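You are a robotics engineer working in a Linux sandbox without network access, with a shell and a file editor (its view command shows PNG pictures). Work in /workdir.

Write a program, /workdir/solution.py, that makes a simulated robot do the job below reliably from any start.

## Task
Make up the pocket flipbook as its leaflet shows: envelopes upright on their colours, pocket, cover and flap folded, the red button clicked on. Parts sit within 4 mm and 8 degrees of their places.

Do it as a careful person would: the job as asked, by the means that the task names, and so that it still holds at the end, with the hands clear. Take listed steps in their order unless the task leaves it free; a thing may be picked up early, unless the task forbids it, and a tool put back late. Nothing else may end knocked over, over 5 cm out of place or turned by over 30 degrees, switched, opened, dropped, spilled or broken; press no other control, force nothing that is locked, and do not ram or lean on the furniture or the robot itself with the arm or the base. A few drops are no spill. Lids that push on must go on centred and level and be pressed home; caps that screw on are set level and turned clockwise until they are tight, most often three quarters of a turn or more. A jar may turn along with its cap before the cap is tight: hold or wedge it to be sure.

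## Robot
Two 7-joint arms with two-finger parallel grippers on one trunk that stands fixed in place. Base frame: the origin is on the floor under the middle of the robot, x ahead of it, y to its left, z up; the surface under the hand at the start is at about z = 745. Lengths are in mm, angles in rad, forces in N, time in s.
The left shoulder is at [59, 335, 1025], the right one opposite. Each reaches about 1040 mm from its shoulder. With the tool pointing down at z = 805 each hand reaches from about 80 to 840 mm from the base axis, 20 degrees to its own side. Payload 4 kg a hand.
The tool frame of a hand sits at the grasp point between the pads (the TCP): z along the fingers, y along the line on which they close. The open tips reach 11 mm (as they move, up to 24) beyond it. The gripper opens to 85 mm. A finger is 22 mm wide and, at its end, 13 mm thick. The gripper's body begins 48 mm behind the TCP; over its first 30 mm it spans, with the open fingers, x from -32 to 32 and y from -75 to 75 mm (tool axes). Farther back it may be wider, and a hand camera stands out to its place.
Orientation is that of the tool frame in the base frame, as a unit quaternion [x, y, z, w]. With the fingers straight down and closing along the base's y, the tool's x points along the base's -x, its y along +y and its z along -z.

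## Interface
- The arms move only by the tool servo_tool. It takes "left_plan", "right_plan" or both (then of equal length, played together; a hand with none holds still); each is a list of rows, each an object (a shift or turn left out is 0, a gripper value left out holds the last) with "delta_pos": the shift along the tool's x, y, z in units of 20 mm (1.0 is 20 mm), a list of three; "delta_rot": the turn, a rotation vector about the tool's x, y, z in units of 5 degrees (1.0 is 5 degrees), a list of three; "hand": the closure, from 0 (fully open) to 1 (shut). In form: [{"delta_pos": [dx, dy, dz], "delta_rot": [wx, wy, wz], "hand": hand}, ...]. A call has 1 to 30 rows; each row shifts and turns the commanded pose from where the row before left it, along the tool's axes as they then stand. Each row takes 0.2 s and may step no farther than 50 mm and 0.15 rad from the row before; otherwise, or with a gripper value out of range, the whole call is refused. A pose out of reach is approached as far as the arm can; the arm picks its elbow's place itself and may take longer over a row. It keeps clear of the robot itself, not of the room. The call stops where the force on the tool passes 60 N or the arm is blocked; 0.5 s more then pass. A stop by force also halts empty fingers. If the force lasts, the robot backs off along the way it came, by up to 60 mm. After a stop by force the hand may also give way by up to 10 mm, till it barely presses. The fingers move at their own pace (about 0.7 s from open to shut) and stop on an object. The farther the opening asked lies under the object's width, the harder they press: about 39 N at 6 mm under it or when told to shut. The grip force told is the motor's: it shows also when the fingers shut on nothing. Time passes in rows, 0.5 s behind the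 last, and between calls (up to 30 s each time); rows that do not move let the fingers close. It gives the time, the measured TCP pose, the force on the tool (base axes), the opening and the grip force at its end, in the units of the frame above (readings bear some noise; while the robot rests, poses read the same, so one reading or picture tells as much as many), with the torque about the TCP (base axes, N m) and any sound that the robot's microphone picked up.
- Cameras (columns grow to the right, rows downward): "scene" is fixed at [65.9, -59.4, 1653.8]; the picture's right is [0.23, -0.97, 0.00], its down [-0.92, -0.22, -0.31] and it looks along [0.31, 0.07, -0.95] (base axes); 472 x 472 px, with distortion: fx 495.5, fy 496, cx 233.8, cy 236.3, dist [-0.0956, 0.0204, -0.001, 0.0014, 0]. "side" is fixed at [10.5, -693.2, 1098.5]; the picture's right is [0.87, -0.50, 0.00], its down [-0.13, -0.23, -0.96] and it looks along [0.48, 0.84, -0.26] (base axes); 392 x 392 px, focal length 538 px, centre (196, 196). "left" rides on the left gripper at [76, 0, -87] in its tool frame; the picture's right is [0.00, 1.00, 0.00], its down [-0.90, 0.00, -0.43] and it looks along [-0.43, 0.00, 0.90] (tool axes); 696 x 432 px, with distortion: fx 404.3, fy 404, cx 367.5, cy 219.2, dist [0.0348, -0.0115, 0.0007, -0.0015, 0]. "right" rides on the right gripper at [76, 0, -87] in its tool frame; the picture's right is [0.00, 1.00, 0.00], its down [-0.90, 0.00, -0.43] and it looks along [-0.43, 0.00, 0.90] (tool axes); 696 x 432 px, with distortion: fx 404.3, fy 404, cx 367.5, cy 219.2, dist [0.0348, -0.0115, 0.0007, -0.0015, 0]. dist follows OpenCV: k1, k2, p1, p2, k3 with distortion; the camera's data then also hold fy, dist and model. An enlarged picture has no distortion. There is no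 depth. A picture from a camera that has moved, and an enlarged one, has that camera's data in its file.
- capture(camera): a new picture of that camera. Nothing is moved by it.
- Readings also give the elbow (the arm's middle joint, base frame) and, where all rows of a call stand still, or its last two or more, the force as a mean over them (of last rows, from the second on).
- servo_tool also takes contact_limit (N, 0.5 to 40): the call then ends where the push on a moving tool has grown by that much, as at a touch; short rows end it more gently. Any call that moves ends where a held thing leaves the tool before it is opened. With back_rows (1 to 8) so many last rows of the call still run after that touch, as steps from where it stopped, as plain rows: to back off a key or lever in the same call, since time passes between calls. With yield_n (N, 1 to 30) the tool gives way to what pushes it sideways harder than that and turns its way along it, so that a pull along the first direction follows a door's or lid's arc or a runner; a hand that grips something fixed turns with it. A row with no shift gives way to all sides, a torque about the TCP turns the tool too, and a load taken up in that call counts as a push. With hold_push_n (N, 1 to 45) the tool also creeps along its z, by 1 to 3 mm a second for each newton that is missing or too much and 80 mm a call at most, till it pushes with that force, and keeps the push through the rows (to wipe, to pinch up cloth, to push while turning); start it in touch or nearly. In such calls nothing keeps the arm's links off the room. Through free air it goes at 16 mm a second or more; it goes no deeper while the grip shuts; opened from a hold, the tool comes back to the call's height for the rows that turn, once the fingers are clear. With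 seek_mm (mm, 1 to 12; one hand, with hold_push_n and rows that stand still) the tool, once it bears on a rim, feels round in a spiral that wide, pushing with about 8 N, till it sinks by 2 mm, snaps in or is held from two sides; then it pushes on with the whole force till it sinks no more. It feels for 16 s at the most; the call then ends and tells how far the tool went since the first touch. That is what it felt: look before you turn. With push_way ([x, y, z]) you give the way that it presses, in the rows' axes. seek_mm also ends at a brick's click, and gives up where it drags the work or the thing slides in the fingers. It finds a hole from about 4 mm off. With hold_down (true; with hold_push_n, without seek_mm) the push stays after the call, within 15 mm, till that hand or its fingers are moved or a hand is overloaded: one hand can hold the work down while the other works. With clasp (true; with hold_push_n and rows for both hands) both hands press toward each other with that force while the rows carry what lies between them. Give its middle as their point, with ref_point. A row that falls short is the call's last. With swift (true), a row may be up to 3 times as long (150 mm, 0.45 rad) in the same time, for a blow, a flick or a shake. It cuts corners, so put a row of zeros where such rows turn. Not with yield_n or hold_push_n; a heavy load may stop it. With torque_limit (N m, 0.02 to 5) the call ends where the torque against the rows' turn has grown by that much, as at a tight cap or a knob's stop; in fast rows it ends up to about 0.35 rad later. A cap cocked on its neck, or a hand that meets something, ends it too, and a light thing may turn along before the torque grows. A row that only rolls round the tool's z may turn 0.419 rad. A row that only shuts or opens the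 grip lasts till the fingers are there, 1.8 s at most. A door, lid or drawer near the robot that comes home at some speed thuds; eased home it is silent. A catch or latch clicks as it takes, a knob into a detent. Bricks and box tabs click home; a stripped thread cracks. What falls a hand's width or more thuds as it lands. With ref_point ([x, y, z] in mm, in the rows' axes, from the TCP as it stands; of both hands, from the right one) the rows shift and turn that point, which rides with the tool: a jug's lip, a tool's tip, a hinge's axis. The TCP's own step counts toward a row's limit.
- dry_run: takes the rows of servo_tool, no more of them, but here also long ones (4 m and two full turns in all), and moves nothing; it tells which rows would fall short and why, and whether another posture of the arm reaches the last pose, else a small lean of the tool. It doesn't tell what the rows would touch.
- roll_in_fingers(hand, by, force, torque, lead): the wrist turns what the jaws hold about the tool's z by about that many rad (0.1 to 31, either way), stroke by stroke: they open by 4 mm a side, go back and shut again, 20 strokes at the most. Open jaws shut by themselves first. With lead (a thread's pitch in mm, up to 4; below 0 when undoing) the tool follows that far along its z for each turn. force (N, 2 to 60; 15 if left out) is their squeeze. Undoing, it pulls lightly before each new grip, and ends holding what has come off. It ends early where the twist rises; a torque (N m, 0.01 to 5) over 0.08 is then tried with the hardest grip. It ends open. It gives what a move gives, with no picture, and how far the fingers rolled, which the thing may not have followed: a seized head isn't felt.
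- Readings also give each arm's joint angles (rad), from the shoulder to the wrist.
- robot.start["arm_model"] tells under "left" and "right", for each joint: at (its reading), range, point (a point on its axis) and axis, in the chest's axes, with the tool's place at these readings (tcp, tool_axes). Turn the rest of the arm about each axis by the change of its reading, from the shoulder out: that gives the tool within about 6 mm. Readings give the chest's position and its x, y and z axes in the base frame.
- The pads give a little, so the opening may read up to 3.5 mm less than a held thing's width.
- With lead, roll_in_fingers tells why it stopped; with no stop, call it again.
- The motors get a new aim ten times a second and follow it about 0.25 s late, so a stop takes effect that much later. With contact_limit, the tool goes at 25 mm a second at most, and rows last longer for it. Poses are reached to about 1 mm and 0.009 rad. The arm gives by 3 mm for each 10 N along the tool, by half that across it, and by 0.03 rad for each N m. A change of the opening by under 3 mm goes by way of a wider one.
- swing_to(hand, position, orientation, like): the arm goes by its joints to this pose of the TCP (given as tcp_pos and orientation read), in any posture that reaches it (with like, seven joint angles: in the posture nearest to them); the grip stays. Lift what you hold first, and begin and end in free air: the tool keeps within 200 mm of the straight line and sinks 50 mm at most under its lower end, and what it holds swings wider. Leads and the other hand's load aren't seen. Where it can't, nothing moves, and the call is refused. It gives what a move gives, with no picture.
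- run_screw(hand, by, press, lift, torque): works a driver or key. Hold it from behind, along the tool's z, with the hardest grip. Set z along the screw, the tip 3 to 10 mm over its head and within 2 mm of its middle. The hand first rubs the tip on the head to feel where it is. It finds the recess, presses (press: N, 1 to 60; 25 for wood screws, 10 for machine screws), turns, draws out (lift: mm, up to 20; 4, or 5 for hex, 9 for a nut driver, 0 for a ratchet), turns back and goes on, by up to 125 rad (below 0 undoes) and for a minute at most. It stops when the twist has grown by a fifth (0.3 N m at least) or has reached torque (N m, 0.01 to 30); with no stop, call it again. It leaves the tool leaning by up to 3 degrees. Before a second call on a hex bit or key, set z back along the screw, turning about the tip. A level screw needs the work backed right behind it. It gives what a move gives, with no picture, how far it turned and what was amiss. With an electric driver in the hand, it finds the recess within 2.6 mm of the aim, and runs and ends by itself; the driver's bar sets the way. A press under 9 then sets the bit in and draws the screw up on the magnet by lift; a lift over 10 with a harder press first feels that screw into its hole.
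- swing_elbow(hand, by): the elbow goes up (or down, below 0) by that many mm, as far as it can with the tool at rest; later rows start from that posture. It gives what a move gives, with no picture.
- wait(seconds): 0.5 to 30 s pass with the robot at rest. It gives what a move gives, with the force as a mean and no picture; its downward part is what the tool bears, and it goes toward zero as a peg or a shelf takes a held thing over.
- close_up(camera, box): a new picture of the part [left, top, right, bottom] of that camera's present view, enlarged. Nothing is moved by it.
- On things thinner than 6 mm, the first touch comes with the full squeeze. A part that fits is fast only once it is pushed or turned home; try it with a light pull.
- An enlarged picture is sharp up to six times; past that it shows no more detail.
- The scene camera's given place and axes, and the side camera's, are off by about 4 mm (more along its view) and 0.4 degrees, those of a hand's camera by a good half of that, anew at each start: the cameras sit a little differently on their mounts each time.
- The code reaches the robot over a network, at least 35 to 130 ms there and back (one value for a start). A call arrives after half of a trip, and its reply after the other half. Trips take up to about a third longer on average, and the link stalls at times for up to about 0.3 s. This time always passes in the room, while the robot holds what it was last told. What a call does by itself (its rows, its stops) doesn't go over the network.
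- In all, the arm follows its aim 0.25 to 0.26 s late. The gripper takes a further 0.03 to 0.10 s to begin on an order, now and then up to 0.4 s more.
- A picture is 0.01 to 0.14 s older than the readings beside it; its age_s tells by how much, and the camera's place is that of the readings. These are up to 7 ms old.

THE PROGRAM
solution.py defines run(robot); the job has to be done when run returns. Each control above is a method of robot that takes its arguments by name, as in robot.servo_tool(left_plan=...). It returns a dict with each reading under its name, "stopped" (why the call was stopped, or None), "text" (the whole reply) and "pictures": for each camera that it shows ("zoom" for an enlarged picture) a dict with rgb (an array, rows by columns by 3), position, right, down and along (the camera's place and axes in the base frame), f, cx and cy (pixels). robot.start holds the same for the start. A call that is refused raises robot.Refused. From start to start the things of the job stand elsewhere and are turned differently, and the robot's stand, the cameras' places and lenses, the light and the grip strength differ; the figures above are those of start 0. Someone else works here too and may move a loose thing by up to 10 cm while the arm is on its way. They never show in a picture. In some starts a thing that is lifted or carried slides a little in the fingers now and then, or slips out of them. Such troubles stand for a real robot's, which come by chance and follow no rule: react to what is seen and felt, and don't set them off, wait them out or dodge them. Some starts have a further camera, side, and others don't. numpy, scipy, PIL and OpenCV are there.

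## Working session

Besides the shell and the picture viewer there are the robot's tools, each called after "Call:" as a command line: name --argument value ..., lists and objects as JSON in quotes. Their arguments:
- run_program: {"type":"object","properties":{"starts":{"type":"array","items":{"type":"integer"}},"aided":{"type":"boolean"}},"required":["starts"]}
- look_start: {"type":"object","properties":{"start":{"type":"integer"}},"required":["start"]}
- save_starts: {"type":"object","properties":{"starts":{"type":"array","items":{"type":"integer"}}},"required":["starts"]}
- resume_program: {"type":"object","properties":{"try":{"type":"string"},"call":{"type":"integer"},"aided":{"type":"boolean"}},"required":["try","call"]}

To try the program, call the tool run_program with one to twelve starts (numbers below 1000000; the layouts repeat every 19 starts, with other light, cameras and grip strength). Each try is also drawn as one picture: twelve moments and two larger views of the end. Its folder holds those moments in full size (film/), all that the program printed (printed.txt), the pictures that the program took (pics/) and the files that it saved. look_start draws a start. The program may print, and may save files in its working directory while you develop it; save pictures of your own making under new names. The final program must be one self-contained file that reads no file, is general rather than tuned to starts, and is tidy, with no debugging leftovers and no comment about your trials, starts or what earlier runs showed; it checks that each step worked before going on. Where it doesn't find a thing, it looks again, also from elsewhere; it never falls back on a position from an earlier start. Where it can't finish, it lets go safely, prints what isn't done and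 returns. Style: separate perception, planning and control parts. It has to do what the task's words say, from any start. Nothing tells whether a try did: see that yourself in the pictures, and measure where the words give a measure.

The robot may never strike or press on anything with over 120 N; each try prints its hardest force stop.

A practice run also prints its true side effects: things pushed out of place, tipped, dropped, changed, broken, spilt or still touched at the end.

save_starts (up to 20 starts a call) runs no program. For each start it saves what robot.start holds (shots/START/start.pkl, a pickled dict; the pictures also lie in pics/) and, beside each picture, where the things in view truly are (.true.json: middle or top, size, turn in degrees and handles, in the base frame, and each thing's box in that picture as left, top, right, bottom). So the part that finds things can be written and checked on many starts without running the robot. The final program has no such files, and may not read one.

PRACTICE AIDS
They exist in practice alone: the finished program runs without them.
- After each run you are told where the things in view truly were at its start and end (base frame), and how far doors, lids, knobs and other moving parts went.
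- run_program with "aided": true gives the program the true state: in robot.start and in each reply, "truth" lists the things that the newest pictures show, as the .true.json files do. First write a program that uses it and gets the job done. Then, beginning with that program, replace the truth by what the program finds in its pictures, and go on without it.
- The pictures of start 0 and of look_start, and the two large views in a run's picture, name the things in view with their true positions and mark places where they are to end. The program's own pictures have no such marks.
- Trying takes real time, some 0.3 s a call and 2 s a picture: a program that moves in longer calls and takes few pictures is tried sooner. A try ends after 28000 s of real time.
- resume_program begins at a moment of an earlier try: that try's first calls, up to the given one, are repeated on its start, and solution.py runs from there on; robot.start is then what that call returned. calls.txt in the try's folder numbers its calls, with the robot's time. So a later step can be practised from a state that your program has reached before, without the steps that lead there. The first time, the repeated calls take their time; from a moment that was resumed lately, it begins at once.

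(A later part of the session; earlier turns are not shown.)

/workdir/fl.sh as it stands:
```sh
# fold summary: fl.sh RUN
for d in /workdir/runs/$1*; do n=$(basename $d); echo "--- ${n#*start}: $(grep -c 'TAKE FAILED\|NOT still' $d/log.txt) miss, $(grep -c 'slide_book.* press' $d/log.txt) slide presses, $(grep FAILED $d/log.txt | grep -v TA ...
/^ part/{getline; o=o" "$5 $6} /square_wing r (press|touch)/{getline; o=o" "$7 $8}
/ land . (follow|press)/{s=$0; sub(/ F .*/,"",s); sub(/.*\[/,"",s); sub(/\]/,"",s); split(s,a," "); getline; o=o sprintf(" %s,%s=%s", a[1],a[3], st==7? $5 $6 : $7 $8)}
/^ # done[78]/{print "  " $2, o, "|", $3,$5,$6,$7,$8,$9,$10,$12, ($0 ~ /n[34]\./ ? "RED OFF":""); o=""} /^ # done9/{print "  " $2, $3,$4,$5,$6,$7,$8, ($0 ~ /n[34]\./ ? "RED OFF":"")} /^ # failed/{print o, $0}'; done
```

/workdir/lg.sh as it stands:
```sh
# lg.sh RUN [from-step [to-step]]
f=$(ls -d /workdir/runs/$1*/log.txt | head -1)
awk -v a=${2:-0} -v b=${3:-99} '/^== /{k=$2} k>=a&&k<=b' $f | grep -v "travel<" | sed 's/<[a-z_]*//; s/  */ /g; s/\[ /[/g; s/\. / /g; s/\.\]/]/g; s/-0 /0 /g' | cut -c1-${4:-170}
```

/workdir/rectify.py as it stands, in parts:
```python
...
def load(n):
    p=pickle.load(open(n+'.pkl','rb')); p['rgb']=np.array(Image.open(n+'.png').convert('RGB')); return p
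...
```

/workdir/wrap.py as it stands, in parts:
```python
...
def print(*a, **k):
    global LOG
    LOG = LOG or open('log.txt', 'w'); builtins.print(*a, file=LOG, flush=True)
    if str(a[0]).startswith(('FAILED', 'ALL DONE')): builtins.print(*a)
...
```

Call:
run_program --starts '[97,98,99,100,104,105,106,107,108,109]' --aided true

```text
start 97: the program ran to its end; ended at 881 s after 381 calls; force stops 0; side effects: none; picture: runs/078_start97/film.png
truly, at the start (base frame, mm): scored flipbook middle [360.0, -34.0, 755.0], turned -102.0 degrees; hook-backed envelope middle [371.0, 179.0, 759.0], turned -90.0 degrees; hook-backed envelope middle [322.0, -186.0, 759.0], turned -90.0 degrees; hook-backed envelope middle [408.0, -186.0, 759.0], turned -90.0 degrees; hook-backed envelope middle [285.0, 180.0, 759.0], turned -90.0 degrees; closure button middle [268.0, -116.0, 751.0], turned 43.0 degrees; tall fir half middle [531.0, 310.0, 797.0], turned -90.0 degrees; window wall middle [469.0, 330.0, 780.0], turned -90.0 degrees; pocket flipbook leaflet middle [570.0, -16.0, 878.0], turned -95.0 degrees; gable wall middle [531.0, 394.0, 806.0], turned -90.0 degrees; snowy roof middle [372.0, 298.0, 775.0], turned -90.0 degrees; envelope rest middle [365.0, -186.0, 751.0], turned 0.0 degrees; envelope rest middle [328.0, 179.0, 751.0], turned 0.0 degrees; short fir half middle [469.0, 414.0, 785.0], turned -90.0 degrees; scored flipbook cover middle [379.0, 58.0, 751.0], turned to 6.9 degrees (shut 90.0, open 0.0); scored flipbook closure flap middle [345.0, -102.0, 752.0], turned to 22.0 degrees (shut 90.0, open 0.0)
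truly, at the end (base frame, mm): scored flipbook middle [363.0, -34.0, 755.0], turned -97.0 degrees; hook-backed envelope middle [394.0, -37.0, 753.0], turned 84.0 degrees; hook-backed envelope middle [333.0, -29.0, 753.0], turned 84.0 degrees; hook-backed envelope middle [395.0, -37.0, 748.0], turned -97.0 degrees; hook-backed envelope middle [334.0, -30.0, 748.0], turned -96.0 degrees; closure button middle [361.0, -53.0, 764.0], turned -62.0 degrees; door wall middle [469.0, 498.0, 796.0], turned -90.0 degrees; short fir half middle [469.0, 414.0, 785.0], turned -90.0 degrees; snowy roof middle [372.0, 298.0, 775.0], turned -90.0 degrees; village base middle [300.0, 530.0, 754.0], turned -90.0 degrees; window wall middle [469.0, 330.0, 780.0], turned -90.0 degrees; battery tea light middle [270.0, 305.0, 763.0], turned -90.0 degrees; gable wall middle [531.0, 394.0, 806.0], turned -90.0 degrees; window wall middle [531.0, 478.0, 790.0], turned -90.0 degrees; tall fir half middle [531.0, 310.0, 797.0], turned -90.0 degrees; card holder middle [500.0, 530.0, 752.0], turned -90.0 degrees
truly, parts that move: scored flipbook cover turns from 90 (shut) to 0 (open) degrees: 6.9 at the start, 2.9 to 103 on the way, 83.6 at the end; scored flipbook closure flap turns from 90 (shut) to 0 (open) degrees: 22 at the start, -0.2 to 85.5 on the way, 81.2 at the end; scored flipbook spine turns from 90 (shut) to 0 (open) degrees: -0 at the start, -3.2 to 99.3 on the way, 96.2 at the end; scored flipbook gusset turns from 90 (shut) to 0 (open) degrees: -0 at the start, -0 to 86.8 on the way, 77.7 at the end; scored flipbook pocket turns from 90 (shut) to 0 (open) degrees: 20 at the start, 18.5 to 101.8 on the way, 101.1 at the end; scored flipbook wing turns from 90 (shut) to 0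 (open) degrees: -0 at the start, -2 to 98 on the way, 97.7 at the end
ALL DONE 381 880.9

start 98: the program ran to its end; ended at 695 s after 339 calls; force stops 0; side effects: none; picture: runs/078_start98/film.png
truly, at the start (base frame, mm): scored flipbook middle [452.0, -33.0, 755.0], turned -86.0 degrees; hook-backed envelope middle [480.0, 137.0, 759.0], turned -80.0 degrees; hook-backed envelope middle [407.0, -232.0, 759.0], turned -90.0 degrees; hook-backed envelope middle [493.0, -233.0, 759.0], turned -90.0 degrees; hook-backed envelope middle [395.0, 122.0, 759.0], turned -80.0 degrees; closure button middle [461.0, -135.0, 751.0], turned -157.0 degrees; snowy roof middle [472.0, 248.0, 775.0], turned -90.0 degrees; window wall middle [569.0, 280.0, 780.0], turned -90.0 degrees; envelope rest middle [438.0, 130.0, 751.0], turned 10.0 degrees; tall fir half middle [631.0, 260.0, 797.0], turned -90.0 degrees; scored flipbook cover middle [446.0, 60.0, 751.0], turned to 6.9 degrees (shut 90.0, open 0.0); scored flipbook spine middle [449.0, 14.0, 746.0], turned to -0.0 degrees (shut 90.0, open 0.0); gable wall middle [631.0, 344.0, 806.0], turned -90.0 degrees; battery tea light middle [370.0, 255.0, 763.0], turned -90.0 degrees; short fir half middle [569.0, 364.0, 785.0], turned -90.0 degrees; envelope rest middle [450.0, -233.0, 751.0], turned 0.0 degrees
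truly, at the end (base frame, mm): scored flipbook middle [464.0, -68.0, 755.0], turned -84.0 degrees; hook-backed envelope middle [495.0, -65.0, 753.0], turned 96.0 degrees; hook-backed envelope middle [433.0, -70.0, 753.0], turned 96.0 degrees; hook-backed envelope middle [496.0, -65.0, 748.0], turned -84.0 degrees; hook-backed envelope middle [435.0, -72.0, 748.0], turned -85.0 degrees; closure button middle [465.0, -87.0, 764.0], turned -32.0 degrees; village base middle [400.0, 480.0, 754.0], turned -90.0 degrees; battery tea light middle [370.0, 255.0, 763.0], turned -90.0 degrees; snowy roof middle [472.0, 248.0, 775.0], turned -90.0 degrees; envelope rest middle [450.0, -233.0, 751.0], turned 0.0 degrees; window wall middle [569.0, 280.0, 780.0], turned -90.0 degrees; card holder middle [600.0, 480.0, 752.0], turned -90.0 degrees; envelope rest middle [437.0, 133.0, 751.0], turned 8.0 degrees; tall fir half middle [631.0, 260.0, 797.0], turned -90.0 degrees; scored flipbook wing middle [468.0, -111.0, 751.0], turned to 95.2 degrees (shut 90.0, open 0.0); scored flipbook pocket middle [420.0, -84.0, 751.0], turned to 83.9 degrees (shut 90.0, open 0.0)
truly, parts that move: scored flipbook cover turns from 90 (shut) to 0 (open) degrees: 6.9 at the start, 2.3 to 95.3 on the way, 81.8 at the end; scored flipbook spine turns from 90 (shut) to 0 (open) degrees: -0 at the start, -3.1 to 99.8 on the way, 97.9 at the end; scored flipbook closure flap turns from 90 (shut) to 0 (open) degrees: 22 at the start, -0.1 to 85.9 on the way, 83.7 at the end; scored flipbook wing turns from 90 (shut) to 0 (open) degrees: -0 at the start, -5.2 to 96.6 on the way, 95.2 at the end; scored flipbook gusset turns from 90 (shut) to 0 (open) degrees: -0 at the start, -0 to 100.7 on the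 way, 94.9 at the end; scored flipbook pocket turns from 90 (shut) to 0 (open) degrees: 20 at the start, 15.2 to 93.9 on the way, 83.9 at the end
ALL DONE 339 694.5

start 99: the program ran to its end; ended at 562 s after 309 calls; force stops 0; side effects: none; picture: runs/078_start99/film.png
truly, at the start (base frame, mm): scored flipbook middle [521.0, -45.0, 755.0], turned -111.0 degrees; hook-backed envelope middle [748.0, 43.0, 759.0], turned -132.0 degrees; hook-backed envelope middle [397.0, -134.0, 759.0], turned -134.0 degrees; hook-backed envelope middle [459.0, -194.0, 759.0], turned -134.0 degrees; hook-backed envelope middle [684.0, 101.0, 759.0], turned -132.0 degrees; closure button middle [407.0, -9.0, 751.0], turned 132.0 degrees; envelope rest middle [428.0, -164.0, 751.0], turned -44.0 degrees; scored flipbook closure flap middle [496.0, -111.0, 752.0], turned to 22.0 degrees (shut 90.0, open 0.0); scored flipbook cover middle [554.0, 42.0, 751.0], turned to 6.9 degrees (shut 90.0, open 0.0); scored flipbook wing middle [504.0, -91.0, 746.0], turned to -0.0 degrees (shut 90.0, open 0.0); scored flipbook spine middle [538.0, -1.0, 746.0], turned to -0.0 degrees (shut 90.0, open 0.0); pocket flipbook leaflet middle [744.0, -286.0, 878.0], turned -134.0 degrees; battery tea light middle [689.0, 237.0, 763.0], turned -135.0 degrees; scored flipbook gusset middle [462.0, -23.0, 746.0], turned to -0.0 degrees (shut 90.0, open 0.0); scored flipbook pocket middle [443.0, -28.0, 751.0], turned to 20.0 degrees (shut 90.0, open 0.0); snowy roof middle [757.0, 160.0, 775.0], turned -135.0 degrees
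truly, at the end (base frame, mm): scored flipbook middle [521.0, -50.0, 755.0], turned -112.0 degrees; hook-backed envelope middle [550.0, -61.0, 753.0], turned 68.0 degrees; hook-backed envelope middle [492.0, -38.0, 753.0], turned 68.0 degrees; hook-backed envelope middle [551.0, -61.0, 748.0], turned -111.0 degrees; hook-backed envelope middle [491.0, -39.0, 748.0], turned -112.0 degrees; closure button middle [514.0, -68.0, 764.0], turned 97.0 degrees; envelope rest middle [428.0, -164.0, 751.0], turned -44.0 degrees
truly, parts that move: scored flipbook closure flap turns from 90 (shut) to 0 (open) degrees: 22 at the start, 0 to 85.9 on the way, 83.5 at the end; scored flipbook cover turns from 90 (shut) to 0 (open) degrees: 6.9 at the start, 2.8 to 83.6 on the way, 81.1 at the end; scored flipbook wing turns from 90 (shut) to 0 (open) degrees: -0 at the start, -2.2 to 96.1 on the way, 95.4 at the end; scored flipbook spine turns from 90 (shut) to 0 (open) degrees: -0 at the start, -3.2 to 99.8 on the way, 98.5 at the end; scored flipbook gusset turns from 90 (shut) to 0 (open) degrees: -0 at the start, -0 to 77.6 on the way, 70.2 at the end; scored flipbook pocket turns from 90 (shut) to 0 (open) degrees: 20 at the start, 20 to 109 on the way, 108.3 at the end
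ALL DONE 309 561.8

start 100: the program ran to its end; ended at 588 s after 325 calls; force stops 0; side effects: none; picture: runs/078_start100/film.png
truly, at the start (base frame, mm): scored flipbook middle [381.0, -38.0, 755.0], turned -96.0 degrees; hook-backed envelope middle [412.0, 212.0, 759.0], turned -87.0 degrees; hook-backed envelope middle [297.0, -158.0, 759.0], turned -106.0 degrees; hook-backed envelope middle [379.0, -182.0, 759.0], turned -106.0 degrees; hook-backed envelope middle [326.0, 207.0, 759.0], turned -87.0 degrees; closure button middle [276.0, 118.0, 751.0], turned 149.0 degrees; pocket flipbook leaflet middle [608.0, 22.0, 878.0], turned -77.0 degrees; envelope rest middle [338.0, -170.0, 751.0], turned -16.0 degrees; envelope rest middle [369.0, 210.0, 751.0], turned 3.0 degrees; scored flipbook closure flap middle [374.0, -108.0, 752.0], turned to 22.0 degrees (shut 90.0, open 0.0); scored flipbook cover middle [391.0, 55.0, 751.0], turned to 6.9 degrees (shut 90.0, open 0.0); snowy roof middle [372.0, 298.0, 775.0], turned -90.0 degrees; tall fir half middle [531.0, 310.0, 797.0], turned -90.0 degrees; window wall middle [469.0, 330.0, 780.0], turned -90.0 degrees; scored flipbook wing middle [376.0, -86.0, 746.0], turned to -0.0 degrees (shut 90.0, open 0.0); scored flipbook spine middle [386.0, 9.0, 746.0], turned to -0.0 degrees (shut 90.0, open 0.0)
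truly, at the end (base frame, mm): scored flipbook middle [379.0, -29.0, 755.0], turned -97.0 degrees; hook-backed envelope middle [411.0, -30.0, 753.0], turned 83.0 degrees; hook-backed envelope middle [349.0, -22.0, 753.0], turned 83.0 degrees; hook-backed envelope middle [410.0, -33.0, 748.0], turned -97.0 degrees; hook-backed envelope middle [349.0, -25.0, 748.0], turned -97.0 degrees; closure button middle [377.0, -48.0, 764.0], turned 96.0 degrees; door wall middle [469.0, 498.0, 796.0], turned -90.0 degrees; short fir half middle [469.0, 414.0, 785.0], turned -90.0 degrees; snowy roof middle [372.0, 298.0, 775.0], turned -90.0 degrees; village base middle [300.0, 530.0, 754.0], turned -90.0 degrees; window wall middle [469.0, 330.0, 780.0], turned -90.0 degrees; gable wall middle [531.0, 394.0, 806.0], turned -90.0 degrees; battery tea light middle [270.0, 305.0, 763.0], turned -90.0 degrees; window wall middle [469.0, 582.0, 790.0], turned -90.0 degrees; window wall middle [531.0, 478.0, 790.0], turned -90.0 degrees; tall fir half middle [531.0, 310.0, 797.0], turned -90.0 degrees
truly, parts that move: scored flipbook closure flap turns from 90 (shut) to 0 (open) degrees: 22 at the start, -0.1 to 83 on the way, 81 at the end; scored flipbook cover turns from 90 (shut) to 0 (open) degrees: 6.9 at the start, 2.8 to 102.7 on the way, 99.3 at the end; scored flipbook wing turns from 90 (shut) to 0 (open) degrees: -0 at the start, -2 to 103.5 on the way, 97.9 at the end; scored flipbook spine turns from 90 (shut) to 0 (open) degrees: -0 at the start, -3.2 to 91 on the way, 80.4 at the end; scored flipbook gusset turns from 90 (shut) to 0 (open) degrees: -0 at the start, -0 to 84.8 on the way, 76.2 at the end; scored flipbook pocket turns from 90 (shut) to 0 (open)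 degrees: 20 at the start, 20 to 103.3 on the way, 102.5 at the end
ALL DONE 325 587.1

start 104: the program ran to its end; ended at 551 s after 301 calls; force stops 0; side effects: none; picture: runs/078_start104/film.png
truly, at the start (base frame, mm): scored flipbook middle [387.0, 105.0, 755.0], turned -99.0 degrees; hook-backed envelope middle [419.0, 290.0, 759.0], turned -99.0 degrees; hook-backed envelope middle [325.0, -104.0, 759.0], turned -74.0 degrees; hook-backed envelope middle [408.0, -80.0, 759.0], turned -74.0 degrees; hook-backed envelope middle [334.0, 304.0, 759.0], turned -99.0 degrees; closure button middle [489.0, 64.0, 751.0], turned -100.0 degrees; snowy roof middle [422.0, 398.0, 775.0], turned -90.0 degrees; window wall middle [519.0, 430.0, 780.0], turned -90.0 degrees; envelope rest middle [376.0, 297.0, 751.0], turned -9.0 degrees; tall fir half middle [581.0, 410.0, 797.0], turned -90.0 degrees; envelope rest middle [366.0, -92.0, 751.0], turned 16.0 degrees; scored flipbook cover middle [400.0, 197.0, 751.0], turned to 6.9 degrees (shut 90.0, open 0.0); scored flipbook closure flap middle [376.0, 35.0, 752.0], turned to 22.0 degrees (shut 90.0, open 0.0); battery tea light middle [320.0, 405.0, 763.0], turned -90.0 degrees; gable wall middle [581.0, 494.0, 806.0], turned -90.0 degrees; pocket flipbook leaflet middle [666.0, 77.0, 878.0], turned -85.0 degrees
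truly, at the end (base frame, mm): scored flipbook middle [382.0, 95.0, 755.0], turned -100.0 degrees; hook-backed envelope middle [413.0, 93.0, 753.0], turned 80.0 degrees; hook-backed envelope middle [353.0, 103.0, 753.0], turned 80.0 degrees; hook-backed envelope middle [414.0, 91.0, 748.0], turned -99.0 degrees; hook-backed envelope middle [352.0, 102.0, 748.0], turned -99.0 degrees; closure button middle [378.0, 77.0, 764.0], turned -123.0 degrees; snowy roof middle [422.0, 398.0, 775.0], turned -90.0 degrees; battery tea light middle [320.0, 405.0, 763.0], turned -90.0 degrees; window wall middle [519.0, 430.0, 780.0], turned -90.0 degrees; envelope rest middle [376.0, 297.0, 751.0], turned -9.0 degrees; short fir half middle [519.0, 514.0, 785.0], turned -90.0 degrees; village base middle [350.0, 630.0, 754.0], turned -90.0 degrees; gable wall middle [581.0, 494.0, 806.0], turned -90.0 degrees; door wall middle [519.0, 598.0, 796.0], turned -90.0 degrees; tall fir half middle [581.0, 410.0, 797.0], turned -90.0 degrees; window wall middle [581.0, 578.0, 790.0], turned -90.0 degrees
truly, parts that move: scored flipbook cover turns from 90 (shut) to 0 (open) degrees: 6.9 at the start, 2.8 to 100 on the way, 99.3 at the end; scored flipbook closure flap turns from 90 (shut) to 0 (open) degrees: 22 at the start, -0 to 83 on the way, 81 at the end; scored flipbook wing turns from 90 (shut) to 0 (open) degrees: -0 at the start, -2 to 106.6 on the way, 97.8 at the end; scored flipbook spine turns from 90 (shut) to 0 (open) degrees: -0 at the start, -3.2 to 91.5 on the way, 80.3 at the end; scored flipbook gusset turns from 90 (shut) to 0 (open) degrees: -0 at the start, -0 to 90.9 on the way, 83.9 at the end; scored flipbook pocket turns from 90 (shut) to 0 (open) degrees: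 20 at the start, 15.2 to 96.5 on the way, 94.9 at the end
ALL DONE 301 550.4

start 105: the program ran to its end; ended at 254 s after 134 calls; force stops 0; side effects: none; picture: runs/078_start105/film.png
truly, at the start (base frame, mm): scored flipbook middle [428.0, 43.0, 755.0], turned -67.0 degrees; hook-backed envelope middle [527.0, 235.0, 759.0], turned -103.0 degrees; hook-backed envelope middle [409.0, -122.0, 759.0], turned -86.0 degrees; hook-backed envelope middle [495.0, -117.0, 759.0], turned -86.0 degrees; hook-backed envelope middle [443.0, 255.0, 759.0], turned -103.0 degrees; closure button middle [338.0, -78.0, 751.0], turned -162.0 degrees; window wall middle [569.0, 380.0, 780.0], turned -90.0 degrees; snowy roof middle [472.0, 348.0, 775.0], turned -90.0 degrees; tall fir half middle [631.0, 360.0, 797.0], turned -90.0 degrees; gable wall middle [631.0, 444.0, 806.0], turned -90.0 degrees; short fir half middle [569.0, 464.0, 785.0], turned -90.0 degrees; envelope rest middle [485.0, 245.0, 751.0], turned -13.0 degrees; envelope rest middle [452.0, -120.0, 751.0], turned 4.0 degrees; battery tea light middle [370.0, 355.0, 763.0], turned -90.0 degrees; scored flipbook closure flap middle [455.0, -22.0, 752.0], turned to 22.0 degrees (shut 90.0, open 0.0); window wall middle [631.0, 528.0, 790.0], turned -90.0 degrees
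truly, at the end (base frame, mm): scored flipbook middle [430.0, 45.0, 755.0], turned -67.0 degrees; hook-backed envelope middle [422.0, 143.0, 751.0], turned -67.0 degrees; hook-backed envelope middle [409.0, -122.0, 759.0], turned -86.0 degrees; hook-backed envelope middle [495.0, -117.0, 759.0], turned -86.0 degrees; hook-backed envelope middle [401.0, 34.0, 757.0], turned -67.0 degrees; closure button middle [411.0, 50.0, 752.0], turned -165.0 degrees; battery tea light middle [370.0, 355.0, 763.0], turned -90.0 degrees; snowy roof middle [472.0, 348.0, 775.0], turned -90.0 degrees; village base middle [400.0, 580.0, 754.0], turned -90.0 degrees; short fir half middle [569.0, 464.0, 785.0], turned -90.0 degrees; window wall middle [569.0, 380.0, 780.0], turned -90.0 degrees; envelope rest middle [485.0, 245.0, 751.0], turned -13.0 degrees; gable wall middle [631.0, 444.0, 806.0], turned -90.0 degrees; tall fir half middle [631.0, 360.0, 797.0], turned -90.0 degrees; scored flipbook cover middle [393.0, 131.0, 749.0], turned to 5.1 degrees (shut 90.0, open 0.0); card holder middle [600.0, 580.0, 752.0], turned -90.0 degrees
truly, parts that move: scored flipbook closure flap turns from 90 (shut) to 0 (open) degrees: 22 at the start, 22 to 22 on the way, 22 at the end; scored flipbook wing turns from 90 (shut) to 0 (open) degrees: -0 at the start, -0 to 0.4 on the way, 0.4 at the end; scored flipbook pocket turns from 90 (shut) to 0 (open) degrees: 20 at the start, 20 to 20 on the way, 20 at the end; scored flipbook gusset turns from 90 (shut) to 0 (open) degrees: -0 at the start, -0 to 1 on the way, 1 at the end; scored flipbook spine turns from 90 (shut) to 0 (open) degrees: -0 at the start, -3.2 to 0.5 on the way, -0 at the end; scored flipbook cover turns from 90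 (shut) to 0 (open) degrees: 6.9 at the start, 2.9 to 6.9 on the way, 5.1 at the end
FAILED the cream envelope the cream envelope did not come to lie on its colour

start 106: the program ran to its end; ended at 617 s after 310 calls; force stops 0; side effects: none; picture: runs/078_start106/film.png
truly, at the start (base frame, mm): scored flipbook middle [373.0, -65.0, 755.0], turned -92.0 degrees; hook-backed envelope middle [446.0, 160.0, 759.0], turned -91.0 degrees; hook-backed envelope middle [263.0, -203.0, 759.0], turned -93.0 degrees; hook-backed envelope middle [349.0, -208.0, 759.0], turned -93.0 degrees; hook-backed envelope middle [360.0, 162.0, 759.0], turned -91.0 degrees; closure button middle [480.0, 88.0, 751.0], turned -111.0 degrees; pocket flipbook leaflet middle [658.0, 9.0, 878.0], turned -76.0 degrees; scored flipbook closure flap middle [370.0, -135.0, 752.0], turned to 22.0 degrees (shut 90.0, open 0.0); scored flipbook cover middle [375.0, 29.0, 751.0], turned to 6.9 degrees (shut 90.0, open 0.0); envelope rest middle [403.0, 161.0, 751.0], turned -1.0 degrees; envelope rest middle [306.0, -206.0, 751.0], turned -3.0 degrees; scored flipbook wing middle [371.0, -113.0, 746.0], turned to -0.0 degrees (shut 90.0, open 0.0); scored flipbook spine middle [374.0, -17.0, 746.0], turned to -0.0 degrees (shut 90.0, open 0.0); tall fir half middle [531.0, 310.0, 797.0], turned -90.0 degrees; snowy roof middle [372.0, 298.0, 775.0], turned -90.0 degrees; scored flipbook gusset middle [310.0, -63.0, 746.0], turned to -0.0 degrees (shut 90.0, open 0.0)
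truly, at the end (base frame, mm): scored flipbook middle [372.0, -49.0, 755.0], turned -94.0 degrees; hook-backed envelope middle [405.0, -49.0, 753.0], turned 86.0 degrees; hook-backed envelope middle [341.0, -46.0, 753.0], turned 87.0 degrees; hook-backed envelope middle [403.0, -50.0, 748.0], turned -93.0 degrees; hook-backed envelope middle [342.0, -47.0, 748.0], turned -94.0 degrees; closure button middle [371.0, -68.0, 764.0], turned -68.0 degrees; door wall middle [469.0, 498.0, 796.0], turned -90.0 degrees; short fir half middle [469.0, 414.0, 785.0], turned -90.0 degrees; snowy roof middle [372.0, 298.0, 775.0], turned -90.0 degrees; village base middle [300.0, 530.0, 754.0], turned -90.0 degrees; window wall middle [469.0, 330.0, 780.0], turned -90.0 degrees; battery tea light middle [270.0, 305.0, 763.0], turned -90.0 degrees; gable wall middle [531.0, 394.0, 806.0], turned -90.0 degrees; window wall middle [469.0, 582.0, 790.0], turned -90.0 degrees; window wall middle [531.0, 478.0, 790.0], turned -90.0 degrees; tall fir half middle [531.0, 310.0, 797.0], turned -90.0 degrees
truly, parts that move: scored flipbook closure flap turns from 90 (shut) to 0 (open) degrees: 22 at the start, -0.1 to 83 on the way, 81 at the end; scored flipbook cover turns from 90 (shut) to 0 (open) degrees: 6.9 at the start, 2.8 to 95.2 on the way, 90.2 at the end; scored flipbook wing turns from 90 (shut) to 0 (open) degrees: -0 at the start, -2.1 to 103.6 on the way, 97.8 at the end; scored flipbook spine turns from 90 (shut) to 0 (open) degrees: -0 at the start, -3.2 to 92.5 on the way, 89.6 at the end; scored flipbook gusset turns from 90 (shut) to 0 (open) degrees: -0 at the start, -0 to 87.6 on the way, 83.5 at the end; scored flipbook pocket turns from 90 (shut) to 0 (open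) degrees: 20 at the start, 18.7 to 97.1 on the way, 95.4 at the end
ALL DONE 310 616.6

start 107: the program ran to its end; ended at 553 s after 308 calls; force stops 0; side effects: none; picture: runs/078_start107/film.png
truly, at the start (base frame, mm): scored flipbook middle [481.0, -29.0, 755.0], turned -109.0 degrees; hook-backed envelope middle [483.0, 156.0, 759.0], turned -87.0 degrees; hook-backed envelope middle [431.0, -257.0, 759.0], turned -75.0 degrees; hook-backed envelope middle [514.0, -235.0, 759.0], turned -75.0 degrees; hook-backed envelope middle [397.0, 151.0, 759.0], turned -87.0 degrees; closure button middle [338.0, 53.0, 751.0], turned -123.0 degrees; scored flipbook cover middle [511.0, 60.0, 751.0], turned to 6.9 degrees (shut 90.0, open 0.0); envelope rest middle [440.0, 153.0, 751.0], turned 3.0 degrees; snowy roof middle [472.0, 248.0, 775.0], turned -90.0 degrees; window wall middle [569.0, 280.0, 780.0], turned -90.0 degrees; scored flipbook spine middle [496.0, 16.0, 746.0], turned to -0.0 degrees (shut 90.0, open 0.0); tall fir half middle [631.0, 260.0, 797.0], turned -90.0 degrees; pocket flipbook leaflet middle [722.0, -27.0, 878.0], turned -99.0 degrees; scored flipbook gusset middle [422.0, -9.0, 746.0], turned to -0.0 degrees (shut 90.0, open 0.0); scored flipbook pocket middle [403.0, -14.0, 751.0], turned to 20.0 degrees (shut 90.0, open 0.0); gable wall middle [631.0, 344.0, 806.0], turned -90.0 degrees
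truly, at the end (base frame, mm): scored flipbook middle [482.0, -31.0, 755.0], turned -110.0 degrees; hook-backed envelope middle [513.0, -40.0, 753.0], turned 70.0 degrees; hook-backed envelope middle [453.0, -18.0, 753.0], turned 70.0 degrees; hook-backed envelope middle [511.0, -42.0, 748.0], turned -109.0 degrees; hook-backed envelope middle [454.0, -20.0, 748.0], turned -110.0 degrees; closure button middle [476.0, -49.0, 764.0], turned 143.0 degrees; village base middle [400.0, 480.0, 754.0], turned -90.0 degrees; battery tea light middle [370.0, 255.0, 763.0], turned -90.0 degrees; door wall middle [569.0, 448.0, 796.0], turned -90.0 degrees; snowy roof middle [472.0, 248.0, 775.0], turned -90.0 degrees; short fir half middle [569.0, 364.0, 785.0], turned -90.0 degrees; window wall middle [569.0, 532.0, 790.0], turned -90.0 degrees; envelope rest middle [472.0, -246.0, 751.0], turned 15.0 degrees; window wall middle [569.0, 280.0, 780.0], turned -90.0 degrees; window wall middle [631.0, 428.0, 790.0], turned -90.0 degrees; gable wall middle [631.0, 344.0, 806.0], turned -90.0 degrees
truly, parts that move: scored flipbook cover turns from 90 (shut) to 0 (open) degrees: 6.9 at the start, 2.9 to 95.7 on the way, 94.7 at the end; scored flipbook spine turns from 90 (shut) to 0 (open) degrees: -0 at the start, -3.2 to 92.6 on the way, 85.1 at the end; scored flipbook gusset turns from 90 (shut) to 0 (open) degrees: -0 at the start, -0 to 85.7 on the way, 77.8 at the end; scored flipbook pocket turns from 90 (shut) to 0 (open) degrees: 20 at the start, 19.3 to 101.9 on the way, 100.9 at the end; scored flipbook closure flap turns from 90 (shut) to 0 (open) degrees: 22 at the start, -0.1 to 83.1 on the way, 81 at the end; scored flipbook wing turns from 90 (shut) to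 0 (open) degrees: -0 at the start, -2 to 107.9 on the way, 97.8 at the end
ALL DONE 308 552.3

start 108: the program ran to its end; ended at 656 s after 336 calls; force stops 0; side effects: none; picture: runs/078_start108/film.png
truly, at the start (base frame, mm): scored flipbook middle [381.0, -88.0, 755.0], turned -74.0 degrees; hook-backed envelope middle [397.0, 87.0, 759.0], turned -91.0 degrees; hook-backed envelope middle [323.0, -283.0, 759.0], turned -106.0 degrees; hook-backed envelope middle [405.0, -306.0, 759.0], turned -106.0 degrees; hook-backed envelope middle [311.0, 88.0, 759.0], turned -91.0 degrees; closure button middle [279.0, -41.0, 751.0], turned -109.0 degrees; tall fir half middle [531.0, 210.0, 797.0], turned -90.0 degrees; window wall middle [469.0, 230.0, 780.0], turned -90.0 degrees; snowy roof middle [372.0, 198.0, 775.0], turned -90.0 degrees; envelope rest middle [354.0, 87.0, 751.0], turned -1.0 degrees; scored flipbook cover middle [355.0, 1.0, 751.0], turned to 6.9 degrees (shut 90.0, open 0.0); envelope rest middle [364.0, -294.0, 751.0], turned -16.0 degrees; pocket flipbook leaflet middle [626.0, -107.0, 878.0], turned -87.0 degrees; scored flipbook spine middle [368.0, -42.0, 746.0], turned to -0.0 degrees (shut 90.0, open 0.0); gable wall middle [531.0, 294.0, 806.0], turned -90.0 degrees; short fir half middle [469.0, 314.0, 785.0], turned -90.0 degrees
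truly, at the end (base frame, mm): scored flipbook middle [413.0, -99.0, 755.0], turned -95.0 degrees; hook-backed envelope middle [445.0, -100.0, 753.0], turned 85.0 degrees; hook-backed envelope middle [382.0, -97.0, 753.0], turned 86.0 degrees; hook-backed envelope middle [447.0, -101.0, 748.0], turned -95.0 degrees; hook-backed envelope middle [383.0, -97.0, 748.0], turned -95.0 degrees; closure button middle [411.0, -118.0, 764.0], turned 82.0 degrees; village base middle [300.0, 430.0, 754.0], turned -90.0 degrees; door wall middle [469.0, 398.0, 796.0], turned -90.0 degrees; window wall middle [469.0, 482.0, 790.0], turned -90.0 degrees; short fir half middle [469.0, 314.0, 785.0], turned -90.0 degrees; envelope rest middle [364.0, -294.0, 751.0], turned -16.0 degrees; gable wall middle [531.0, 462.0, 796.0], turned -90.0 degrees; window wall middle [531.0, 378.0, 790.0], turned -90.0 degrees; card holder middle [500.0, 430.0, 752.0], turned -90.0 degrees; gable wall middle [531.0, 294.0, 806.0], turned -90.0 degrees; tall fir half middle [531.0, 546.0, 796.0], turned -90.0 degrees
truly, parts that move: scored flipbook cover turns from 90 (shut) to 0 (open) degrees: 6.9 at the start, 2.9 to 93 on the way, 81.4 at the end; scored flipbook spine turns from 90 (shut) to 0 (open) degrees: -0 at the start, -3.2 to 99.8 on the way, 98.3 at the end; scored flipbook gusset turns from 90 (shut) to 0 (open) degrees: -0 at the start, -0 to 82.8 on the way, 73.3 at the end; scored flipbook pocket turns from 90 (shut) to 0 (open) degrees: 20 at the start, 20 to 105.9 on the way, 105.3 at the end; scored flipbook wing turns from 90 (shut) to 0 (open) degrees: -0 at the start, -2.2 to 96.3 on the way, 95.4 at the end; scored flipbook closure flap turns from 90 (shut) to 0 (open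) degrees: 22 at the start, -0.2 to 85.9 on the way, 83.5 at the end
ALL DONE 336 656.2

start 109: the program ran to its end; ended at 596 s after 308 calls; force stops 0; side effects: none; picture: runs/078_start109/film.png
truly, at the start (base frame, mm): scored flipbook middle [382.0, -55.0, 755.0], turned -86.0 degrees; hook-backed envelope middle [420.0, 162.0, 759.0], turned -96.0 degrees; hook-backed envelope middle [269.0, -161.0, 759.0], turned -114.0 degrees; hook-backed envelope middle [347.0, -196.0, 759.0], turned -114.0 degrees; hook-backed envelope middle [335.0, 170.0, 759.0], turned -96.0 degrees; closure button middle [237.0, 56.0, 751.0], turned -135.0 degrees; tall fir half middle [531.0, 310.0, 797.0], turned -90.0 degrees; pocket flipbook leaflet middle [661.0, -1.0, 878.0], turned -102.0 degrees; window wall middle [469.0, 330.0, 780.0], turned -90.0 degrees; envelope rest middle [377.0, 166.0, 751.0], turned -6.0 degrees; snowy roof middle [372.0, 298.0, 775.0], turned -90.0 degrees; gable wall middle [531.0, 394.0, 806.0], turned -90.0 degrees; scored flipbook cover middle [376.0, 38.0, 751.0], turned to 6.9 degrees (shut 90.0, open 0.0); scored flipbook closure flap middle [387.0, -125.0, 752.0], turned to 22.0 degrees (shut 90.0, open 0.0); scored flipbook wing middle [386.0, -103.0, 746.0], turned to -0.0 degrees (shut 90.0, open 0.0); short fir half middle [469.0, 414.0, 785.0], turned -90.0 degrees
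truly, at the end (base frame, mm): scored flipbook middle [379.0, -52.0, 755.0], turned -87.0 degrees; hook-backed envelope middle [411.0, -48.0, 753.0], turned 92.0 degrees; hook-backed envelope middle [349.0, -51.0, 753.0], turned 93.0 degrees; hook-backed envelope middle [411.0, -49.0, 748.0], turned -87.0 degrees; hook-backed envelope middle [349.0, -53.0, 748.0], turned -87.0 degrees; closure button middle [380.0, -71.0, 764.0], turned 138.0 degrees; door wall middle [469.0, 498.0, 796.0], turned -90.0 degrees; short fir half middle [469.0, 414.0, 785.0], turned -90.0 degrees; snowy roof middle [372.0, 298.0, 775.0], turned -90.0 degrees; village base middle [300.0, 530.0, 754.0], turned -90.0 degrees; window wall middle [469.0, 330.0, 780.0], turned -90.0 degrees; gable wall middle [531.0, 394.0, 806.0], turned -90.0 degrees; battery tea light middle [270.0, 305.0, 763.0], turned -90.0 degrees; window wall middle [531.0, 478.0, 790.0], turned -90.0 degrees; tall fir half middle [531.0, 310.0, 797.0], turned -90.0 degrees; card holder middle [500.0, 530.0, 752.0], turned -90.0 degrees
truly, parts that move: scored flipbook cover turns from 90 (shut) to 0 (open) degrees: 6.9 at the start, 2.9 to 103.2 on the way, 87.1 at the end; scored flipbook closure flap turns from 90 (shut) to 0 (open) degrees: 22 at the start, -0.2 to 83 on the way, 80.9 at the end; scored flipbook wing turns from 90 (shut) to 0 (open) degrees: -0 at the start, -2.1 to 98 on the way, 97.9 at the end; scored flipbook spine turns from 90 (shut) to 0 (open) degrees: -0 at the start, -3.2 to 93.2 on the way, 92.7 at the end; scored flipbook gusset turns from 90 (shut) to 0 (open) degrees: -0 at the start, -0 to 90.1 on the way, 86.3 at the end; scored flipbook pocket turns from 90 (shut) to 0 (open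) degrees: 20 at the start, 17.6 to 96.2 on the way, 92.6 at the end
ALL DONE 308 595.7
```

```bash
cd /workdir && sh fl.sh 078 | cut -c1-330
```

```text
--- 100: 0 miss, 2 slide presses, 
  g81 p100  done7  s2c103 s91c10 s49c50 -14.1,15.3=s77c94 -13.3,10.3=s81c99 | g76 s81 c99 w0 f0 [3.4 -1.8 ] 
  done8  w10f57 w79f36 24.6,20.4=w103f58 23.6,14.6=w98f81 | g76 s80 c100 w98 f83 [1 -0.4 ] 
  done9 g76 p103 s80 c100 w98 f83 
--- 104: 0 miss, 2 slide presses, 
  g87 p94  done7  s6c100 s92c10 s55c44 -12.8,14.9=s76c95 -11.7,10.4=s81c100 | g84 s81 c99 w0 f0 [5.5 -3.3 ] 
  done8  w14f53 w96f31 24.1,20=w107f52 23.4,14.6=w98f80 | g84 s80 c100 w98 f83 [-0.3 -0.1 ] 
  done9 g84 p96 s80 c100 w98 f83 
--- 105: 0 miss, 0 slide presses, FAILED the cream envelope the cream envelope did not come to lie on its colour
--- 106: 1 miss, 2 slide presses, 
  g85 p96  done7  s14c91 s92c9 s58c40 -12.5,11=s85c95 -12.2,10.2=s87c93 | g83 s88 c92 w0 f0 [3.9 -1 ] 
  done8  w11f55 w85f31 24.2,19.7=w104f57 23.2,14=w98f82 | g84 s90 c91 w98 f83 [-0.6 1.1 ] 
  done9 g84 p96 s90 c91 w98 f83 
--- 107: 0 miss, 0 slide presses, 
  g82 p99  done7  s8c96 s93c8 s54c45 -12.4,11.1=s84c96 -12.5,10.2=s85c95 | g78 s85 c95 w0 f0 [4.1 -1.2 ] 
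  done8  w18f46 w97f28 24.2,20.3=w108f50 23.4,18.7=w103f58 23.1,13.3=w98f83 | g78 s85 c95 w98 f83 [0.3 0.2 ] 
  done9 g78 p102 s85 c95 w98 f83 
--- 108: 0 miss, 4 slide presses, 
  g78 p103  done7  s13c93 s97c4 s63c36 -13.2,11=s95c85 -12.6,10.3=s100c80 | g74 s100 c80 w0 f0 [2.4 -0.9 ] 
  done8  w16f50 w93f30 21.9,13.6=w95f86 21.9,12.6=w95f86 | g74 s100 c81 w95 f86 [0 -0.2 ] 
  done9 g74 p106 s98 c82 w96 f85 
--- 109: 0 miss, 2 slide presses, 
  g87 p94  done7  s5c99 s84c17 s47c52 -13.2,15.4=s67c103 -12.6,14.9=s69c101 -11.4,14.6=s76c94 -8.7,10.6=s90c90 | g86 s91 c89 w0 f0 [2.8 0.5 ] 
  done8  w12f56 w78f34 21.3,13.5=w98f83 21,12.5=w98f83 | g86 s93 c87 w98 f83 [0 -0.5 ] 
  done9 g86 p94 s93 c87 w98 f83 
--- 97: 0 miss, 12 slide presses, 
  g82 p100  done7  s8c96 s84c17 s52c46 -13.8,15.2=s68c103 -13.5,14.5=s71c100 -11.5,11.6=s81c98 -9.5,10.6=s91c89 | g78 s95 c85 w0 f0 [1.9 -0.3 ] 
  done8  w14f51 w87f30 21.8,13.7=w96f86 22,12.4=w96f86 | g78 s99 c81 w96 f85 [-0.6 -0.2 ] 
  done9 g78 p102 s96 c84 w98 f83 
--- 98: 0 miss, 2 slide presses, 
  g93 p88  done7  s10c95 s99c2 s60c39 -13.6,11.2=s93c87 -13,10.2=s97c83 | g95 s100 c80 w0 f0 [4.8 -0.4 ] 
  done8  w13f53 w88f31 22.2,13.5=w95f86 22.3,12.5=w95f86 | g95 s100 c81 w95 f86 [-0.3 -0.3 ] 
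  done9 g95 p84 s98 c82 w97 f84 
--- 99: 0 miss, 0 slide presses, 
  g76 p105  done7  s21c84 s96c5 s65c33 -12.5,11=s99c81 -12.4,10.3=s100c80 | g70 s100 c80 w0 f0 [4.1 -0.2 ] 
  done8  w13f53 w86f30 22,13.8=w95f86 22,12.5=w95f86 | g70 s99 c81 w96 f85 [-0.7 0.9 ] 
  done9 g70 p109 s99 c82 w96 f85 
```

```bash
cd /workdir && sh lg.sh 078_start105 1 3 150 | head -50; python -c "
import json,glob
for f in sorted(glob.glob('shots/0/pics/*scene*.true.json')+glob.glob('shots/0/*scene*.true.json'))[:1]:
    for t in json.load(open(f)) if isinstance(json.load(open(f)),list) else json.load(open(f)).get('things',[]):
        if 'flipbook' in t['name'] or 'button' in t['name']: print(t)
" | cut -c1-330
```

```text
== 1 making room @call 29 t=88
 book_place [0 0] 0 -105 0.0
 button_place [77.4 -130.3] [-85 85]
 32 see button True (338.2,-78.5,0.0,h0) err [-0.2 0.5] -162.0 z4 t0
 38 close_on_button r grip [77.2 -130 4.8] F [0 1 2] w18.1/41
 >> 40 servo_tool stopped in row 15 (right hand): the held thing left the tool; the commanded pose is now the measured one ['stopped in row 15 (right 
 40 move_button r follow True [-62 54.8 33.6] F [0 0 -0] w0.1/33
 44 see button True (410.1,45.5,0.0,h0) err [-0.1 1.5] -166.0 z6 t0
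 button_place [-9.5 -16.4] [-85 85]
== 2 the red envelope @call 44 t=114
 47 see red True (525.8,235.3,-103.1,h13) err [0 1.2] 0.1 z12 t0
 snowflake [0 0 0]
 53 close_on_envelope l grip [-140 163.4 10.4] F [0 1 1] w62.1/15
 >> 55 servo_tool stopped in row 7 (left hand): the held thing left the tool; the commanded pose is now the measured one ['stopped in row 7 (left hand
 59 book True (428.3,43.7,-67.3,h0) 5.3 err [0.5 -0.6] 0.3 z8 t0
 59 see red True (459.4,163.4,-93.0,h1,t2) err [0.4 0.5] 2.0 z4 t10
 62 book True (428.5,43.7,-67.2,h0) 3.2 err [0.5 -0.8] 0.2 z8 t0
 62 see red True (459.9,162.9,-91.0,h1,t2) err [-0.1 0 ] 0.0 z4 t10
 snowflake [0.2 0.5 0 ]
 66 level l press [-97.9 75.1 1 ] F [0 0 3] w70.6/1
 level [0.1, 0.02, 0.04] [1.3 -0.7] [-97.9 75.1 1 ]
 68 close_on_envelope l grip [-97.1 74.6 1.1] F [1 -1 3] w62.4/12
 72 book True (428.9,45.7,-66.9,h0) 3.7 err [0.7 -0.2] -0.1 z8 t0
 73 lay_envelope l follow False [-92.5 30.5 17.4] F [-1 0 -0] w62.4/12
 snowflake [-0.4 -0.9 0 ]
 78 lay_envelope l touch True [-93.2 32.4 1.9] F [-1 0 1] w62.4/12
 79 release l grip [-93.2 32.4 3.6] F [0 -1 -0] w68.4/0
 81 book True (429.4,45.6,-66.6,h0) 2.2 err [0.4 -0.6] -0.4 z8 t0
 snowflake [0.2 0.5 0 ]
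 offset 0.5
 82 press_envelope l grip [-92.9 31.9 42.6] F [1 0 0] w0.3/30
 84 press_envelope l touch True [-93.8 30.2 3.9] F [-1 -1 0] w0.3/31
 85 press_envelope l press [-93.3 31 3.5] F [-1 -1 10] w0.3/31
== 3 the cream envelope @call 86 t=179
 89 see cream True (442.3,254.9,-102.9,h13) err [-0.2 0.7] -0.1 z12 t0
 snowflake [0 0 0]
 94 close_on_envelope l grip [-187.1 94.6 10.4] F [0 0 0] w61.9/16
 97 book True (429.7,45.4,-66.6,h0) 2.2 err [0.5 0.1] -0.4 z8 t0
 98 lay_envelope l follow False [0.2 -30.1 11.1] F [0 0 1] w61.9/15
 snowflake [0 0 0]
 104 lay_envelope l touch True [-0.4 -31 5.5] F [0 -1 1] w61.9/16
 105 release l grip [-1.2 -31.5 7.8] F [0 0 1] w69.1/0
 107 book True (429.0,45.2,-66.6,h0) 5.1 err [0.6 0.8] -0.4 z8 t0
 snowflake [-0.8 6.9 0 ]
 offset 6.9
 110 book True (429.3,45.2,-66.6,h0) 5.1 err [0.5 0.6] -0.4 z8 t0
 110 see cream True (400.9,34.0,-67.0,h11,t25) err [0.1 0.4] 0.0 z10 t23
 112 book True (429.0,45.2,-66.6,h0) 5.1 err [0.6 0.8] -0.4 z8 t0
 112 see cream True (400.4,33.6,-64.0,h11,t22) err [-0.1 1 ] -3.0 z10 t23
 113 book True (429.1,45.2,-66.6,h0) 5.1 err [0.6 0.8] -0.4 z8 t0
{'name': 'scored flipbook', 'centre': [326.0, 0.0, 755.0], 'size': [86.0, 120.0, 19.0], 'yaw': -69.0, 'tilt': 0, 'foot_top_z': [745.0, 764.0], 'box': [204, 221, 258, 287]}
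{'name': 'closure button', 'centre': [485.0, 4.0, 751.0], 'size': [18.0, 18.0, 12.0], 'yaw': -83.0, 'tilt': 0, 'foot_top_z': [745.0, 757.0], 'box': [242, 173, 252, 184]}
{'name': 'pocket flipbook leaflet', 'centre': [636.0, 41.0, 878.0], 'size': [420.0, 193.0, 265.0], 'yaw': -89.0, 'tilt': 0, 'foot_top_z': [745.0, 1010.0], 'box': [136, -8, 384, 172]}
{'name': 'scored flipbook cover', 'centre': [292.0, 87.0, 751.0], 'handles': [[261.0, 110.0, 755.0]], 'moves': 'turns', 'axis': [0.93, 0.36, 0.0], 'pivot': [307.0, 48.0, 746.0], 'now': 6.9, 'shut_open': [90.0, 0.0], 'box': [157, 228, 208, 292]}
{'name': 'scored flipbook spine', 'centre': [308.0, 44.0, 746.0], 'moves': 'turns', 'axis': [0.93, 0.36, 0.0], 'pivot': [310.0, 40.0, 746.0], 'now': -0.0, 'shut_open': [90.0, 0.0], 'box': [200, 227, 212, 288]}
```

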